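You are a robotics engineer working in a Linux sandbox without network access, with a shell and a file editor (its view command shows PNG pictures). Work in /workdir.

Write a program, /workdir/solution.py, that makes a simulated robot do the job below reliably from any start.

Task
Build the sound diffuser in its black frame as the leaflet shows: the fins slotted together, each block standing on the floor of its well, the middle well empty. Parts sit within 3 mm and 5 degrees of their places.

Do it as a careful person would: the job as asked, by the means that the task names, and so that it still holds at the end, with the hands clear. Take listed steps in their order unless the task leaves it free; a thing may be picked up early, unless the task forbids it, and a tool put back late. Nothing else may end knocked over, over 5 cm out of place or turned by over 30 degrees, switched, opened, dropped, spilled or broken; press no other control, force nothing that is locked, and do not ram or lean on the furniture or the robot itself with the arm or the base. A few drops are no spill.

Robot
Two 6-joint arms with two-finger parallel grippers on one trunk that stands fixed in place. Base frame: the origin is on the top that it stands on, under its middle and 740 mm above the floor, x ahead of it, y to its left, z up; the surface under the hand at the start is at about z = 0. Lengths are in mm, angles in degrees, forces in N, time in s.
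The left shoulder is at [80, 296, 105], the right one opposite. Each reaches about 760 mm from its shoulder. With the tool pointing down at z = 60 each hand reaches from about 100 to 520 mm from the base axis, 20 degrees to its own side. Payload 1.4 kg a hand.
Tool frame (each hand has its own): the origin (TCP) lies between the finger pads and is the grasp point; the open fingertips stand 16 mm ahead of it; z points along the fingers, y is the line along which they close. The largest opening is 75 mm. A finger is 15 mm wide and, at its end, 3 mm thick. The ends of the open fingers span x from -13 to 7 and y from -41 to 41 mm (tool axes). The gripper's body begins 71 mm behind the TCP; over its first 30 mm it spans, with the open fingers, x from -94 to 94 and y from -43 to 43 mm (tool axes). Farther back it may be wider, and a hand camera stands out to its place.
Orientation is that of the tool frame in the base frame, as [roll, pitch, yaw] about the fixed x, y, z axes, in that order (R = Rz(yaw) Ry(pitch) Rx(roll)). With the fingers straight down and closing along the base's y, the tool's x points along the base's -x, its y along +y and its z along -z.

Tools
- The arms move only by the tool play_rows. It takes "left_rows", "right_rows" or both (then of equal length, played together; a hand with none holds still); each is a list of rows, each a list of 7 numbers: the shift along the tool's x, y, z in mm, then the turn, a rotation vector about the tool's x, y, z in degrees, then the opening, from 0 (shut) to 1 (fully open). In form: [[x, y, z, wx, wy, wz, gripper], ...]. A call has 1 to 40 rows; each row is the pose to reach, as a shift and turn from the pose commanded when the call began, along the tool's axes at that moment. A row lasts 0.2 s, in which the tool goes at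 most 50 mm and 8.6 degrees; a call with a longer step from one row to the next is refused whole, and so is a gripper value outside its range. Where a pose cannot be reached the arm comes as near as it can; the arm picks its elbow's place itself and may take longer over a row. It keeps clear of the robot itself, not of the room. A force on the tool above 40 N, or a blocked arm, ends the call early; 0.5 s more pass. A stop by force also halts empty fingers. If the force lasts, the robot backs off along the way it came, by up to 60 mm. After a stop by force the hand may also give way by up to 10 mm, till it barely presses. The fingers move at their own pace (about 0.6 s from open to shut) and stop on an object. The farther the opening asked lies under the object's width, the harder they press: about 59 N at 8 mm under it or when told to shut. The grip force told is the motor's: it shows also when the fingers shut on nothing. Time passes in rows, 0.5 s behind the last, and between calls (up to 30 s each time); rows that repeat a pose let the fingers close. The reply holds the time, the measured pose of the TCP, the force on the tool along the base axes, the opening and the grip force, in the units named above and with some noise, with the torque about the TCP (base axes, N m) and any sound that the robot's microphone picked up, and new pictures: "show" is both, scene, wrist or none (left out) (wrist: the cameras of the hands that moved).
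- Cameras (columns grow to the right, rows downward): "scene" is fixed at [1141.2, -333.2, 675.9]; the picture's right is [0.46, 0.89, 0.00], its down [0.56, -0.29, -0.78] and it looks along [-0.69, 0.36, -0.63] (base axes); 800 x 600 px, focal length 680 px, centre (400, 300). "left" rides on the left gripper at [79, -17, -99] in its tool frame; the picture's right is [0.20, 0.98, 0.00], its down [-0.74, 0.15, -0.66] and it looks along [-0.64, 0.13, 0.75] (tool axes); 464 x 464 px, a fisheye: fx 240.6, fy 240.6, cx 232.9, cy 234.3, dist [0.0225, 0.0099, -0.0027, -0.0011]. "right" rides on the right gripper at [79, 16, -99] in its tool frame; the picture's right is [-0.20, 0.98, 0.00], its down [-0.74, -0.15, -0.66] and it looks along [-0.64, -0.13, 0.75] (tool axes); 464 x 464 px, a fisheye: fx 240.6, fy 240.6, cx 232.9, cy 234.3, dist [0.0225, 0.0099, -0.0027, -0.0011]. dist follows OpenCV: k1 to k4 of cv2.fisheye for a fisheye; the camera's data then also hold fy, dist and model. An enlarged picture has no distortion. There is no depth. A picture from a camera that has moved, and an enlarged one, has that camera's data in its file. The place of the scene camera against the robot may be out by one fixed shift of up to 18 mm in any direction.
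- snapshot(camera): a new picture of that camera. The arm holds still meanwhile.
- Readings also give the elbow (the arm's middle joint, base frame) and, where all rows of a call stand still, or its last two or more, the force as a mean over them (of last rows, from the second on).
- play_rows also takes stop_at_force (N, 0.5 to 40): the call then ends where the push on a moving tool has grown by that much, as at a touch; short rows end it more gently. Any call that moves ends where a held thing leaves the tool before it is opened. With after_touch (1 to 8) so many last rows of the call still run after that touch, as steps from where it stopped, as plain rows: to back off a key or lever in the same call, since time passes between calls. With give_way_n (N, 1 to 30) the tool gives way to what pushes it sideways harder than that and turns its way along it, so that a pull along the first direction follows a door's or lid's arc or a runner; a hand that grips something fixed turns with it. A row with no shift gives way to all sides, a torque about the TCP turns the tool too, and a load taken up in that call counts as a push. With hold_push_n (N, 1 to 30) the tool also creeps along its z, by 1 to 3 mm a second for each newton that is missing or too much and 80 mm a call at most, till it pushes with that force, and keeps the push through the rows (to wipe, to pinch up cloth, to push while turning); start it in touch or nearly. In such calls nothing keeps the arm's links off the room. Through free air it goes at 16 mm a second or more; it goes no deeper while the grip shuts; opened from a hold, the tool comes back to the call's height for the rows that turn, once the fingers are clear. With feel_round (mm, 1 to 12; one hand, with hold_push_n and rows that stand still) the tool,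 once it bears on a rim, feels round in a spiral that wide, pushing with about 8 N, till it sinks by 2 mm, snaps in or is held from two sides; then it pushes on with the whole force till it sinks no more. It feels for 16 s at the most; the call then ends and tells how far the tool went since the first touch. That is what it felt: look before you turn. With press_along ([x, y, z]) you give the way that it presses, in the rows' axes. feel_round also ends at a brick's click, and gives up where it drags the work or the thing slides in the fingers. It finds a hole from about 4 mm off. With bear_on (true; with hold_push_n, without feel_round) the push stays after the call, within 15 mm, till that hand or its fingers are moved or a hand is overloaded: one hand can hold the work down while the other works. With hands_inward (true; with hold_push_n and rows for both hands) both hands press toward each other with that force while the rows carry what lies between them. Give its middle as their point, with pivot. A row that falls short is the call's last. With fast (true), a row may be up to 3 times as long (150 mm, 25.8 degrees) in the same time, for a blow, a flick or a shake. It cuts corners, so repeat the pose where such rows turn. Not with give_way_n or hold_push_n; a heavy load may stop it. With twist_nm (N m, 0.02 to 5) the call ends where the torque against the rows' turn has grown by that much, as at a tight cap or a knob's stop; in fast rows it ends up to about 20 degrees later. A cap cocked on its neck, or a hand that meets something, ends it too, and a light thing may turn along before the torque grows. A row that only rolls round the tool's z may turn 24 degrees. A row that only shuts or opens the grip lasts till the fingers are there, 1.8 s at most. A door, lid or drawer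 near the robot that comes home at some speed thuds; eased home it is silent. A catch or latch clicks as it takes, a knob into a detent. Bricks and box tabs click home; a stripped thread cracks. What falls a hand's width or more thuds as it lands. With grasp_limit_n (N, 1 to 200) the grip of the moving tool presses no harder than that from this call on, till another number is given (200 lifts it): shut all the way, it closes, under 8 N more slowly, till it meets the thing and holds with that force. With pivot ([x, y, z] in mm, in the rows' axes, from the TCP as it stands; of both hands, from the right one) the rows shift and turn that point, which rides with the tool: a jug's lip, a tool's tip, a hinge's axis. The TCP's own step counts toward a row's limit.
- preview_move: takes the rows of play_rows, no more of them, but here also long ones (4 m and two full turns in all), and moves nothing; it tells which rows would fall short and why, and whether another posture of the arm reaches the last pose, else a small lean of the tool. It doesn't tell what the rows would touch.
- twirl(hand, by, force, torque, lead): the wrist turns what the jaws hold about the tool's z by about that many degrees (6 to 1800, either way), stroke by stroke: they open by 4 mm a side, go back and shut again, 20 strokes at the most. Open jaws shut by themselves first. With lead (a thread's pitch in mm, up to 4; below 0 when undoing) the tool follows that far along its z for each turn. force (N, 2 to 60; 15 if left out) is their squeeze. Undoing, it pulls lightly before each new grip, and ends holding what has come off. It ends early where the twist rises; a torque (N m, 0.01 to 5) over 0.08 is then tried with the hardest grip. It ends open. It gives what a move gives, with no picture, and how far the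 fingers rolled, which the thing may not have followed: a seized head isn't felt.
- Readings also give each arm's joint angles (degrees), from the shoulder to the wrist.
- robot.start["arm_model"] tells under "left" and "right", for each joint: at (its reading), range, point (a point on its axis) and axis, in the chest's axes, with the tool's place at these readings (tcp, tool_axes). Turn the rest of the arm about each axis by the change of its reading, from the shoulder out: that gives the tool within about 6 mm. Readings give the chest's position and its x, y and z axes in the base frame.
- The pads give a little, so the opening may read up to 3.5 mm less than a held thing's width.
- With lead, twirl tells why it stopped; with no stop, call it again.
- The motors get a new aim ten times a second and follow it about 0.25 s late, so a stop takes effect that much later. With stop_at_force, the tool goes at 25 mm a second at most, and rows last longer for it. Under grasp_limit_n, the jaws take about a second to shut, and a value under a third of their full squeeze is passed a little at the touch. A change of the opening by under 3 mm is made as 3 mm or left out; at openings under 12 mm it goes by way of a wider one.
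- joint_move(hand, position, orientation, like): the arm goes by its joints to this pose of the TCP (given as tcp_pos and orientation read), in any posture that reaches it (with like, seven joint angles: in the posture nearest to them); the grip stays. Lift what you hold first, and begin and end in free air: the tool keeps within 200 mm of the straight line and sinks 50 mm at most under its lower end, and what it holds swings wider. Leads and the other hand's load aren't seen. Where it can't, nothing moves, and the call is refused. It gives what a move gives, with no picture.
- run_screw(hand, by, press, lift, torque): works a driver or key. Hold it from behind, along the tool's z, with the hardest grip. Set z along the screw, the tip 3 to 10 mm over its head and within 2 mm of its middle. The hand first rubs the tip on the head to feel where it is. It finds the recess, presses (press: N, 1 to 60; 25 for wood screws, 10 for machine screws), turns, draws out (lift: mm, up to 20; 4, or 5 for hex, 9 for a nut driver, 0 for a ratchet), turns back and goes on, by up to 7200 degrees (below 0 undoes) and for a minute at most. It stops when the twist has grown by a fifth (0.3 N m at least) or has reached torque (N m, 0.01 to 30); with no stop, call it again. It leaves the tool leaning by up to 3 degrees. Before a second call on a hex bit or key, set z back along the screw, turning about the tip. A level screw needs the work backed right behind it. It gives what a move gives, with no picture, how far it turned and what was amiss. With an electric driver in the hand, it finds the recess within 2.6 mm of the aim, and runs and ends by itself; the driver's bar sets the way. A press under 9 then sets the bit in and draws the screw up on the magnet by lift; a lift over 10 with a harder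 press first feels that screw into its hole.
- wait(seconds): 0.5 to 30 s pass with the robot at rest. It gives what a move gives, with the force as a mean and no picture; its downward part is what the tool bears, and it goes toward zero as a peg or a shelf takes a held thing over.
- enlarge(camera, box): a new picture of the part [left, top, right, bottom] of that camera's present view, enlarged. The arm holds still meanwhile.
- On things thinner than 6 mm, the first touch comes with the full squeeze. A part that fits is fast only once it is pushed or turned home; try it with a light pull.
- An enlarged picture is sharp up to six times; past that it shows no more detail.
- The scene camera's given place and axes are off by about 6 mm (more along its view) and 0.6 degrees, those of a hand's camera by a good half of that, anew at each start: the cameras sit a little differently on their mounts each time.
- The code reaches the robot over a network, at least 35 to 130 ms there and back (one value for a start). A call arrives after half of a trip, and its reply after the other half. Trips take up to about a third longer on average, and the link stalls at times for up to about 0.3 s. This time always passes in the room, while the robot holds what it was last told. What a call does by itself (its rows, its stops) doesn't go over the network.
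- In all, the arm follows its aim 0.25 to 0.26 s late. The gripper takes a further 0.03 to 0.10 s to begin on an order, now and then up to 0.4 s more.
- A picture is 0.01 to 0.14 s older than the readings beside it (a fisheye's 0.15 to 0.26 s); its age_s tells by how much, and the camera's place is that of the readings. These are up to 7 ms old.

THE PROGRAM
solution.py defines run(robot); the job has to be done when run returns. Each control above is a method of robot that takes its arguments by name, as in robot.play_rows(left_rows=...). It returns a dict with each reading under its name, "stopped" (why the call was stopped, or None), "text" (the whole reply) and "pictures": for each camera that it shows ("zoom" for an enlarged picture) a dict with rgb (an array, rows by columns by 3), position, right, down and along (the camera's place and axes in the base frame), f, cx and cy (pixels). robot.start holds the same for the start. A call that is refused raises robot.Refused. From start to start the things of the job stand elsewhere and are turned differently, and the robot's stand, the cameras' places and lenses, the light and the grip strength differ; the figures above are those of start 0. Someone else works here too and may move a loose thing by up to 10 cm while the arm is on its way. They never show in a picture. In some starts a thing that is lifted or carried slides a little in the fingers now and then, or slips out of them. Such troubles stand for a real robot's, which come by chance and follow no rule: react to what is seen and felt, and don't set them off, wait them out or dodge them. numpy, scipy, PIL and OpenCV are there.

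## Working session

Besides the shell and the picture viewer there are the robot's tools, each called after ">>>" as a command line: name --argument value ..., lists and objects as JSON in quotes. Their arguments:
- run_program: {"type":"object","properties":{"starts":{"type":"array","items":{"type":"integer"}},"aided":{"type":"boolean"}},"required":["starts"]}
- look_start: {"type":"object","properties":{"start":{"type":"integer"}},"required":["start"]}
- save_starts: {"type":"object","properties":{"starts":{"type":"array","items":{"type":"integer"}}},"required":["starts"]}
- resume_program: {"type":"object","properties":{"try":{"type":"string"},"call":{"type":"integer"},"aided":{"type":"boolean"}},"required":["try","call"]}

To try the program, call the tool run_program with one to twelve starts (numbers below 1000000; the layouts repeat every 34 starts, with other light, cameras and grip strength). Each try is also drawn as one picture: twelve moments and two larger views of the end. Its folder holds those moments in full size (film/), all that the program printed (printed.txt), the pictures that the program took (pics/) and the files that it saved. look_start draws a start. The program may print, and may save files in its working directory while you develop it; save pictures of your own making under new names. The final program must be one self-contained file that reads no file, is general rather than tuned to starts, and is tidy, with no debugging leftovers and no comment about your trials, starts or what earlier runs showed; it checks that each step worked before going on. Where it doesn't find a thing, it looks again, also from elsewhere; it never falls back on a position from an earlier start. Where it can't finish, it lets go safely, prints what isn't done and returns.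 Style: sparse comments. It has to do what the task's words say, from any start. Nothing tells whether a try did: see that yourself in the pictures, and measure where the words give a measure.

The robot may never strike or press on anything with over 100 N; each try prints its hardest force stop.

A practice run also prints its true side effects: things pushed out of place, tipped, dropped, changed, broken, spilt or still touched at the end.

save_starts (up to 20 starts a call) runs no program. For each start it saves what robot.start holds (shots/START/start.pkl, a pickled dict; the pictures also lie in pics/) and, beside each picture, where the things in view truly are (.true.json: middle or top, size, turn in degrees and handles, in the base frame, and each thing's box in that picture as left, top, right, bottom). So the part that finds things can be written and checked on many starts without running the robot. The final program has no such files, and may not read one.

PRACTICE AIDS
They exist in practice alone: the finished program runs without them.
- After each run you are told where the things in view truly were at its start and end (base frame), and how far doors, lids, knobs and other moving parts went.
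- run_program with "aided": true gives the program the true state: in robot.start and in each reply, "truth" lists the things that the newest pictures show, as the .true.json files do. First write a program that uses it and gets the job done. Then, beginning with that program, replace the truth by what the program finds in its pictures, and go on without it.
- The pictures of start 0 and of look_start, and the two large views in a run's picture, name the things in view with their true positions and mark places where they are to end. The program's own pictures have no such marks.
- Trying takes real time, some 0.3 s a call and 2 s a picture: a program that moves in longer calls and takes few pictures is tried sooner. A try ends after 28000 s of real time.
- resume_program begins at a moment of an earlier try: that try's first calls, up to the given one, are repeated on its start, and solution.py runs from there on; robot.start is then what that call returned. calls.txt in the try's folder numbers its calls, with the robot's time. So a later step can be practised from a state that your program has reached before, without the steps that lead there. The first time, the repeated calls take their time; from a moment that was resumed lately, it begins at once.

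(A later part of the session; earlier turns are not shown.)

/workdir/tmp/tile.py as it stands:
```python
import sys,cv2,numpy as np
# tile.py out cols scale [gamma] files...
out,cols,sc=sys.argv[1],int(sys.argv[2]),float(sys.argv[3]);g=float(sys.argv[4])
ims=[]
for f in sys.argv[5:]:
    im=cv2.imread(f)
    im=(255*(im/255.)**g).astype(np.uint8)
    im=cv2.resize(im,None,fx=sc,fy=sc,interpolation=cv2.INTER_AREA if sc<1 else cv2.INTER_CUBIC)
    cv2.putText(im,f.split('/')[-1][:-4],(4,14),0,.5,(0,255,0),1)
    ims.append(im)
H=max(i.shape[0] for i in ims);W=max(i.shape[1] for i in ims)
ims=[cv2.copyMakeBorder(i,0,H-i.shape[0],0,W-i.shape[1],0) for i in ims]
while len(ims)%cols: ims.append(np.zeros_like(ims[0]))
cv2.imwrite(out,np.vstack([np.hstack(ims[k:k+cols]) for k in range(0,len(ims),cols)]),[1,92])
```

```bash
cd /workdir && grep "=== take\|=== forced\|=== survey\|TROUBLE\|release\|dig_out" runs/070_start224/log.txt | sed 's/array//; s/  */ /g' | cut -c1-150 | head -24; awk '/^#30[89]/{p=1} /^#313/{p=0} p' runs/070_start224/log.txt | cut -c1-150; python tmp/tile.py tmp/a.jpg 2 0.6 1 runs/070_start224/v310.jpg runs/070_start224/v324.jpg; ls runs/070_start224/v3*
```

```text
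=== take [ 188.48 -276.85] 131 tilt 10 cost 7
=== release ('maple', ([ 436.13, -244.54, 17.25])) [-41. -41. 18.]
=== take [ 108.9 -117.43] 189 tilt -20 cost 7
=== survey missing [] not upright [] frame [ 481.6 -211.83]
=== forced (28, -28) [-10, 0, 5, 10]
=== take [183.5 -48.63] 280 tilt 25 cost 10
=== release ('bamboo', ([ 529.6 , -178.52, 17.6 ])) [41. 41. 18.]
=== forced (28, -28) [-10, 0, 5, 10]
=== take [253.79 -45.85] 320 tilt 15 cost 7
=== release ('bamboo', ([ 475.17, -251.71, 16.63])) [ 0. -41. 18.]
=== forced (28, -28) [-10, 0, 5, 10]
=== take [ 151.73 -231.33] 115 tilt 10 cost 62
!!! TROUBLE Trouble('the fingers missed') g:1883 fill_well:1455 take:1940 take_block:1358 shut_on:1297
=== survey missing [] not upright [] frame [ 481.15 -211.79]
=== forced (28, -28) [-10, 0, 5, 10]
=== take [ 151.94 -232.14] 114 tilt 10 cost 62
!!! TROUBLE Trouble('the fingers missed') g:1883 fill_well:1455 take:1940 take_block:1358 shut_on:1297
=== survey missing [] not upright [] frame [ 481.28 -211.86]
=== forced (28, -28) [-20, -10]
=== take [ 152.43 -232.82] 114 tilt -10 cost 60
!!! TROUBLE Trouble('the fingers missed') g:1883 fill_well:1455 take:1940 take_block:1358 shut_on:1297
=== survey missing [] not upright [] frame [ 481.27 -211.94]
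!!! TROUBLE RuntimeError('enough') run:1865 main:1956 finish:1773 work:1746 fill:1945
#308 look at [ 471.68 -250.99  126.47]
     fit frame q0.59 n952 [0.06 0.28 0.06] [-0.01  0.03  0.02]
     fit frame? q0.59 n951 [0.06 0.29 0.05] [-0.01  0.03  0.02]
     fit bamboo q0.72 n57 [ 0.55  0.13 -1.11] [-0.06  0.06 -0.1 ]
     fit bamboo? q0.73 n57 [ 0.42  0.11 -1.3 ] [-0.02  0.3  -0.09]
=== saved 308 in
=== fill_well bamboo [-82.   0.  18.]
=== forced (28, -28) [-10, 0, 5, 10]
=== take [ 151.73 -231.33] 115 tilt 10 cost 62
#309 t703 play_rows 14  F [ 3.2 -0.7  2.3] gap 58.1 0.1 
#310 look at [ 150.23 -229.85  111.65]
     fit bamboo q0.69 n93 [ 2.1  -0.86 -1.38] [ 0.09  0.17 -0.2 ]
     fit bamboo? q0.71 n92 [ 2.19 -0.88 -1.53] [ 0.07  0.25 -0.27]
#311 t706 play_rows 6  F [1.  0.8 2.3] gap 58.1 0.0 
     line to [ 149.59 -231.64   69.8 ] miss [0.37 0.15 0.56] [ 0.11 -0.33  0.35]
#312 t707 play_rows 1  F [ 0.3 -1.4  2.2] gap 47.3 55.2 
!!! TROUBLE Trouble('the fingers missed') g:1883 fill_well:1455 take:1940 take_block:1358 shut_on:1297
=== saved 312 trouble
#314 t708 play_rows 1  F [0.6 0.7 1.7] gap 59.5 0.1 
#315 t712 play_rows 13  F [ 1.4 -2.  -3.6] gap 59.5 0.1 
     line to [ 150.03 -231.26  200.  ] miss [-0.49 -0.35  1.03] [ 0.12 -0.22 -0.06]
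#316 t712 joint_move 0 [('hand', 'right'), ('position', [155.7, -235.1, 200.6]), ('orientation', [168.5, 30.7, -179.8])] F [ 0.3 -0.6  0.2] gap 59.5 0
#317 t716 play_rows 15  F [-0.5  0.8 -0.7] gap 59.5 0.0 
#318 look at [ 328.77 -189.31  269.  ]
     fit hand q0.29 n99 [-0.01 -0.02 -0.11] [ 0.01 -0.03  0.04]
     fit frame q0.62 n410 [ 0.48 -0.53 -0.37] [-0.17 -0.09  0.1 ]
     fit frame? q0.62 n410 [ 0.51 -0.51 -0.4 ] [-0.13 -0.09  0.12]
     fit rack q0.61 n136 [-1.34 -1.33  1.19] [-0.23  0.04 -0.02]
     seek bamboo True 72 16 26 from [ 151.5 -231.5    0. ] to [ 152.54 -231.65    0.  ] [ 0.    0.   64.02]
     seek padauk True 65 62 58 30 25 33 29 58 from [358.   69.5   0. ] to [356.67  67.61   0.  ] [0.   0.   7.67]
     seek padauk True 62 58 25 32 30 58 from [249.5  55.5   0. ] to [250.76  56.18   0.  ] [ 0.    0.   71.93]
     seek padauk True 58 33 30 58 from [169.  24.   0.] to [171.15  25.88   0.  ] [0.   0.   5.36]
     seek walnut False 28 from [334.74 107.11  18.  ] to [334.74 107.11  18.  ] [-108.07   32.78  108.07]
#319 t721 play_rows 7  F [-3.6 -2.6 -6.4] gap 59.5 0.0 
#320 look at [307.47 -37.9  323.01]
     fit hand q0.46 n99 [ 0.   -0.01 -0.06] [ 0.   -0.05  0.01]
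     fit frame q0.52 n378 [-0.15  0.48 -0.93] [ 0.02 -0.03  0.03]
     fit frame? q0.53 n377 [-0.27  0.5  -0.77] [ 0.01 -0.03 -0.01]
     fit rack q0.55 n87 [-1.54  1.04  0.06] [ 0.   -0.49  0.07]
     fit bamboo q0.77 n30 [-0.44 -0.97 -1.62] [ 0.13  0.1  -0.05]
     fit padauk q0.70 n37 [ 0.58  0.55 -2.08] [0.14 0.06 0.19]
     fit padauk q0.67 n36 [-0.4   0.27  0.38] [0.21 0.55 0.31]
     fit padauk q0.63 n39 [-1.01  0.1  -2.05] [ 0.01  0.17 -0.9 ]
     seek walnut True 62 69 62 66 16 26 18 21 22 26 from [183.  139.5   0. ] to [105.42 131.76   0.  ] [0.   0.   1.17]
     seek walnut True 62 62 66 18 25 19 21 18 16 20 from [183.  139.5   0. ] to [267.43 142.28   0.  ] [ 0.    0.   33.78]
     seek walnut True 62 62 19 26 21 9 19 21 17 from [183.  139.5   0. ] to [328.13 123.71   0.  ] [0.   0.   2.36]
     seek walnut True 62 19 0 21 9 0 17 from [183.  139.5   0. ] to [183.02 138.96   0.  ] [ 0.    0.   65.11]
#321 t727 play_rows 9  F [2.6 0.9 1.3] gap 59.5 0.0 
#322 look at [519.16 -88.76 250.5 ]
     fit hand q0.44 n99 [ 0.09  0.02 -0.11] [-0.01 -0.04  0.06]
     fit frame q0.61 n361 [-0.69 -0.5   0.07] [-0.03  0.21 -0.  ]
     fit frame? q0.61 n359 [-0.71 -0.46  0.08] [-0.01  0.2   0.  ]
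     fit rack q0.62 n150 [ 0.88  0.1  -0.09] [ 0.02  0.03 -0.1 ]
     fit bamboo q0.00 n0 [0. 0. 0.] [0. 0. 0.]
     fit padauk q0.71 n21 [-0.35 -0.42 -0.5 ] [-0.05 -0.01  0.62]
     fit padauk q0.00 n0 [0. 0. 0.] [0. 0. 0.]
     fit padauk q0.00 n0 [0. 0. 0.] [0. 0. 0.]
     fit walnut q0.00 n0 [0. 0. 0.] [0. 0. 0.]
     fit walnut q0.00 n0 [0. 0. 0.] [0. 0. 0.]
     fit walnut q0.00 n0 [0. 0. 0.] [0. 0. 0.]
     fit walnut q0.00 n0 [0. 0. 0.] [0. 0. 0.]
=== survey missing [] not upright [] frame [ 481.15 -211.79]
=== saved 322 survey
=== fill_well bamboo [-82.   0.  18.]
=== forced (28, -28) [-10, 0, 5, 10]
=== take [ 151.94 -232.14] 114 tilt 10 cost 62
#323 t732 play_rows 17  F [1.6 0.5 2. ] gap 59.5 0.0 
#324 look at [ 151.65 -231.04  111.27]
     fit bamboo q0.70 n94 [ 1.84  0.2  -0.74] [ 0.11  0.16 -0.32]
     fit bamboo? q0.71 n95 [ 1.91  0.18 -0.87] [ 0.1   0.2  -0.35]
#325 t735 play_rows 6  F [2.  1.5 3.1] gap 59.5 0.0 
     line to [ 149.88 -232.14   69.8 ] miss [ 0.02 -0.53  0.66] [ 0.16 -0.39  0.71]
#326 t736 play_rows 1  F [2.  0.6 2.1] gap 47.3 55.0 
!!! TROUBLE Trouble('the fingers missed') g:1883 fill_well:1455 take:1940 take_block:1358 shut_on:1297
=== saved 326 trouble
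#328 t738 play_rows 1  F [0.  0.  1.4] gap 59.3 0.2 
#329 t741 play_rows 13  F [-0.8  2.5 -1.8] gap 59.3 0.2 
     line to [ 150.03 -232.99  200.  ] miss [-1.89 -2.2  -0.25] [ 0.2  -0.15 -0.07]
#330 t742 joint_move 0 [('hand', 'right'), ('position', [154.2, -238.7, 199.3]), ('orientation', [169.0, 31.000000000000007, -178.89999999999998])] F 
#331 t745 play_rows 15  F [-3.3  1.6 -2.8] gap 59.3 0.0 
#332 look at [ 330.59 -190.96  267.12]
     fit hand q0.28 n99 [-0.05  0.01 -0.11] [-0.   -0.01  0.01]
     fit frame q0.61 n423 [ 0.6  -0.47 -0.29] [-0.13 -0.09 -0.04]
     fit frame? q0.61 n421 [ 0.59 -0.54 -0.35] [-0.14 -0.08 -0.07]
     fit rack q0.59 n139 [-1.05 -1.66  1.31] [-0.2   0.04 -0.13]
     seek bamboo True 73 28 16 from [ 151.5 -231.5    0. ] to [ 152.94 -232.32    0.  ] [ 0.    0.   64.68]
     seek padauk True 64 64 29 57 29 29 20 26 from [358.   69.5   0. ] to [356.77  67.57   0.  ] [0.   0.   7.71]
     seek padauk True 64 57 28 28 25 26 from [249.5  59.    0. ] to [250.85  56.32   0.  ] [ 0.    0.   72.17]
     seek padauk True 57 31 0 from [169.  24.   0.] to [170.99  26.11   0.  ] [0.   0.   5.51]
#333 t750 play_rows 7  F [-2.7 -2.  -5.1] gap 59.3 0.1 
#334 look at [305.56 -39.11 325.67]
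     fit hand q0.46 n99 [-0.07  0.01  0.14] [ 0.   -0.05 -0.01]
     fit frame q0.51 n376 [-0.35  0.45 -0.63] [ 0.03 -0.01 -0.07]
     fit frame? q0.51 n375 [-0.42  0.42 -0.63] [ 0.01 -0.01 -0.13]
     fit rack q0.57 n82 [-1.21  1.   -0.22] [-0.06 -0.37  0.13]
     fit bamboo q0.77 n30 [-0.51 -1.45 -2.04] [0.08 0.11 0.07]
     fit padauk q0.70 n37 [ 0.51  0.48 -2.44] [0.13 0.07 0.32]
     fit padauk q0.66 n34 [-0.35 -0.03  0.63] [0.23 0.42 0.12]
     fit padauk q0.64 n39 [-0.6  -0.03 -1.56] [ 0.    0.11 -0.94]
     seek walnut True 61 62 68 66 20 16 20 19 15 19 from [183.  139.5   0. ] to [105.29 131.68   0.  ] [0.   0.   1.21]
     seek walnut True 62 62 66 20 16 19 15 19 20 0 from [183.  139.5   0. ] to [267.36 141.97   0.  ] [ 0.    0.   33.15]
     seek walnut True 62 62 16 27 16 24 20 0 3 7 from [183.  139.5   0. ] to [328.23 123.69   0.  ] [0.   0.   2.29]
     seek walnut True 62 16 17 0 20 0 3 7 from [183.  139.5   0. ] to [182.93 138.96   0.  ] [ 0.   0.  66.1]
#335 t756 play_rows 9  F [-4.9 -1.2 -3. ] gap 59.3 0.1 
#336 look at [517.71 -87.49 251.71]
     fit hand q0.41 n99 [-0.03  0.06 -0.  ] [-0.04 -0.06  0.07]
     fit frame q0.62 n346 [-0.47 -0.86  0.03] [-0.11  0.24  0.06]
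     fit frame? q0.62 n343 [-0.47 -0.85 -0.  ] [-0.07  0.25  0.06]
     fit rack q0.62 n146 [ 0.7   0.08 -0.21] [-0.01  0.03 -0.04]
     fit bamboo q0.00 n0 [0. 0. 0.] [0. 0. 0.]
     fit padauk q0.70 n23 [-0.37 -0.18 -0.65] [-0.04 -0.    0.48]
     fit padauk q0.00 n0 [0. 0. 0.] [0. 0. 0.]
     fit padauk q0.00 n0 [0. 0. 0.] [0. 0. 0.]
     fit walnut q0.00 n0 [0. 0. 0.] [0. 0. 0.]
     fit walnut q0.00 n0 [0. 0. 0.] [0. 0. 0.]
     fit walnut q0.00 n0 [0. 0. 0.] [0. 0. 0.]
     fit walnut q0.00 n0 [0. 0. 0.] [0. 0. 0.]
=== survey missing [] not upright [] frame [ 481.28 -211.86]
=== saved 336 survey
=== fill_well bamboo [-82.   0.  18.]
=== forced (28, -28) [-20, -10]
=== take [ 152.43 -232.82] 114 tilt -10 cost 60
#337 t762 play_rows 17  F [3.2 1.4 3. ] gap 59.3 0.1 
#338 look at [ 152.03 -229.29  109.79]
     fit bamboo q0.75 n68 [ 0.38 -0.4  -0.99] [0.16 0.3  0.14]
     fit bamboo? q0.76 n68 [ 0.42 -0.41 -1.03] [0.17 0.31 0.14]
#339 t764 play_rows 6  F [-0.7 -0.4  1.6] gap 59.3 0.1 
     line to [ 153.38 -233.02   69.63] miss [-0.31  0.37 -0.28] [0.05 0.14 0.32]
#340 t766 play_rows 1  F [0.3 1.2 3.1] gap 46.9 55.0 
!!! TROUBLE Trouble('the fingers missed') g:1883 fill_well:1455 take:1940 take_block:1358 shut_on:1297
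=== saved 340 trouble
#342 t767 play_rows 1  F [0.6 0.3 1.4] gap 58.9 0.0 
#343 t771 play_rows 18  F [ 0.4  0.3 -2.7] gap 58.9 0.0 
     line to [ 152.71 -232.99  200.  ] miss [-1.43 -1.11  0.11] [-0.06 -0.45  0.11]
#344 t772 joint_move 0 [('hand', 'right'), ('position', [157.3, -238.2, 199.1]), ('orientation', [168.0, 29.099999999999998, -175.5])] F [-0.8  0.2 -0
#345 t776 play_rows 15  F [ 0.5 -1.1  0.8] gap 58.9 0.0 
#346 look at [ 331.64 -189.48  268.8 ]
     fit hand q0.28 n99 [-0.03 -0.05 -0.18] [0.01 0.01 0.02]
     fit frame q0.63 n412 [ 0.61 -0.38 -0.4 ] [-0.13 -0.09  0.03]
     fit frame? q0.62 n412 [ 0.62 -0.37 -0.4 ] [-0.12 -0.08  0.04]
     fit rack q0.60 n137 [-0.73 -1.49  0.85] [-0.19  0.07 -0.08]
     seek bamboo True 72 25 16 from [ 151.5 -235.     0. ] to [ 153.61 -233.27    0.  ] [ 0.    0.   66.73]
     seek padauk True 64 66 59 32 25 32 29 from [249.5  55.5   0. ] to [356.51  66.85   0.  ] [0.   0.   7.35]
     seek padauk True 64 59 28 32 29 from [249.5  55.5   0. ] to [250.77  55.6    0.  ] [ 0.   0.  72.1]
     seek padauk True 59 32 29 from [172.5  24.    0. ] to [171.15  25.23   0.  ] [0.   0.   5.16]
#347 t781 play_rows 7  F [-2.9 -2.9 -6. ] gap 58.9 0.1 
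#348 look at [304.61 -39.48 324.21]
     fit hand q0.46 n99 [-0.07  0.    0.15] [ 0.   -0.03 -0.01]
     fit frame q0.51 n374 [-0.01  1.15 -0.15] [ 0.02 -0.03  0.02]
     fit frame? q0.50 n369 [-0.03  1.16 -0.15] [ 0.01 -0.03  0.02]
     fit rack q0.57 n87 [-1.51  1.06  0.33] [-0.07 -0.43  0.11]
     fit bamboo q0.77 n30 [-0.49 -1.38 -2.06] [0.04 0.08 0.07]
     fit padauk q0.70 n37 [ 0.86  0.94 -1.98] [0.14 0.04 0.53]
     fit padauk q0.66 n34 [-0.24  0.14  0.72] [0.21 0.42 0.06]
     fit padauk q0.62 n39 [-0.94  0.29 -1.75] [-0.03  0.18 -0.63]
     seek walnut True 62 69 61 67 21 16 20 19 18 17 from [183.  139.5   0. ] to [105.51 131.16   0.  ] [0.   0.   1.16]
     seek walnut True 62 61 67 26 16 20 10 17 19 16 from [183.  139.5   0. ] to [267.28 142.03   0.  ] [ 0.    0.   33.71]
     seek walnut True 62 61 26 16 9 20 19 16 18 15 from [183.  139.5   0. ] to [182.93 138.63   0.  ] [ 0.   0.  65.6]
     seek walnut True 61 26 5 7 21 8 16 18 7 2 from [330.  125.5   0. ] to [327.93 123.7    0.  ] [0.   0.   1.65]
#349 t786 play_rows 9  F [-3.7  0.  -1.2] gap 58.9 0.1 
#350 look at [518.23 -87.68 254.54]
     fit hand q0.46 n99 [-0.    0.01  0.03] [-0.03 -0.06  0.05]
     fit frame q0.62 n344 [-0.54 -0.61 -0.18] [-0.03  0.18 -0.  ]
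     fit frame? q0.61 n338 [-0.51 -0.62 -0.15] [-0.02  0.15 -0.01]
     fit rack q0.61 n154 [ 0.86 -0.04 -0.52] [ 0.01  0.05 -0.1 ]
     fit bamboo q0.00 n0 [0. 0. 0.] [0. 0. 0.]
     fit padauk q0.71 n21 [-0.3  -0.32 -0.49] [-0.05 -0.01  0.56]
     fit padauk q0.00 n0 [0. 0. 0.] [0. 0. 0.]
     fit padauk q0.00 n0 [0. 0. 0.] [0. 0. 0.]
     fit walnut q0.00 n0 [0. 0. 0.] [0. 0. 0.]
     fit walnut q0.00 n0 [0. 0. 0.] [0. 0. 0.]
     fit walnut q0.00 n0 [0. 0. 0.] [0. 0. 0.]
     fit walnut q0.00 n0 [0. 0. 0.] [0. 0. 0.]
=== survey missing [] not upright [] frame [ 481.27 -211.94]
=== saved 350 survey
!!! END RuntimeError('enough') run:1865 main:1956 finish:1773 work:1746 fill:1945
!!! TROUBLE RuntimeError('enough') run:1865 main:1956 finish:1773 work:1746 fill:1945
real 401.9218678474426 cpu 32.341838398
runs/070_start224/v300.jpg
runs/070_start224/v302.jpg
runs/070_start224/v304.jpg
runs/070_start224/v308.jpg
runs/070_start224/v310.jpg
runs/070_start224/v318.jpg
runs/070_start224/v320.jpg
runs/070_start224/v322.jpg
runs/070_start224/v324.jpg
runs/070_start224/v332.jpg
runs/070_start224/v334.jpg
runs/070_start224/v336.jpg
runs/070_start224/v338.jpg
runs/070_start224/v346.jpg
runs/070_start224/v348.jpg
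runs/070_start224/v350.jpg
```

```bash
cd /workdir && cat build.sh && grep -n "rolls\|CRAMPED\|INWARD\|abs(tilt)" src/*.py && diff -r src tmp/src_twist | head -200
```

```text
#!/bin/bash
cd /workdir; rm -f solution.py
for f in kin shapes view world find space arm job; do [ $f != kin ] && printf '\n\n' >> solution.py; cat src/$f.py >> solution.py; done
cat /dev/null "$@" >> solution.py; python -m py_compile solution.py
src/job.py:21:CRAMPED, INWARD = 165, [-10, -20, -30]
src/job.py:313:    def block_grips(self, block, poses, gap, wanted, without=(), rolls=(0,)):
src/job.py:316:        tilts = TILTS + INWARD * (radius_of(block.place) < CRAMPED)
src/job.py:317:        for tilt, side, roll in itertools.product(tilts, sides(block.kind), rolls):
src/job.py:318:            turn = side @ planar(0, 0, roll) @ planar(-math.copysign(roll / 4, tilt) * (abs(tilt) > 45), 0)
src/job.py:331:        rolls = (0,) if block.place[2, 2] > 0.9 and radius_of(block.place) > CRAMPED else (0, -14, 14, -28, 28)
src/job.py:332:        return self.block_grips(block, [raised(block.place, 30), block.place], 56, 8, without, rolls)
diff -r src/job.py tmp/src_twist/job.py
20,21d19
< # Within this distance of the shoulder the fingers may also lean toward the camera's side.
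< CRAMPED, INWARD = 165, [-10, -20, -30]
316,318c314,315
<         tilts = TILTS + INWARD * (radius_of(block.place) < CRAMPED)
<         for tilt, side, roll in itertools.product(tilts, sides(block.kind), rolls):
<             turn = side @ planar(0, 0, roll) @ planar(-math.copysign(roll / 4, tilt) * (abs(tilt) > 45), 0)
---
>         for tilt, side, roll in itertools.product(TILTS, sides(block.kind), rolls):
>             turn = side @ planar(0, 0, roll) @ planar(-math.copysign(roll / 4, tilt), 0)
330,331c327,328
<         """A block that lies or is close to the shoulder may also be taken askew, for the fingers turn it square as they shut."""
<         rolls = (0,) if block.place[2, 2] > 0.9 and radius_of(block.place) > CRAMPED else (0, -14, 14, -28, 28)
---
>         """A lying block may also be taken askew, for the fingers roll it square as they shut."""
>         rolls = (0,) if block.place[2, 2] > 0.9 else (0, -14, 14, -28, 28)
diff -r src/kin.py tmp/src_twist/kin.py
77a78,89
> def cramp(T, q):
>     """How far the hand and its camera are from meeting the arm's own foot and shoulder."""
>     out = rot(EZ, q[0]) @ EX
>     upper = math.sin(math.radians(q[1])) * out + math.cos(math.radians(q[1])) * EZ
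>     camera = apply(T, CAMERA)
>     from_foot = np.linalg.norm(camera - np.clip(camera, (20, -400, 0), (100, -200, 20))) - 52
>     camera -= SHOULDER + 20 * out
>     from_upper = np.linalg.norm(camera - max(camera @ upper, 0) * upper) - 67
>     radius = math.dist(T[:2, 3], SHOULDER[:2])
>     return min(from_foot, from_upper, radius - 120, max(3 * (145 - q[2]), radius - 190))
> 
> 
diff -r src/space.py tmp/src_twist/space.py
64,75d63
< 
< 
< def cramp(T, q):
<     """How far the hand is from meeting the arm's own foot and upper arm."""
<     out = rot(EZ, q[0]) @ EX
<     upper = math.sin(math.radians(q[1])) * out + math.cos(math.radians(q[1])) * EZ
<     shape = hand_points(58)
<     P = apply(T, shape[:, :3])
<     from_foot = np.linalg.norm(P - np.clip(P, (20, -400, 0), (100, -200, 20)), axis=1) - np.where(shape[:, 3], 34, 20)
<     P -= SHOULDER + 20 * out
<     from_upper = np.linalg.norm(P - np.outer(np.maximum(P @ upper, 0), upper), axis=1) - 48.5
<     return (np.minimum(from_foot, from_upper) - shape[:, 3]).min()
```

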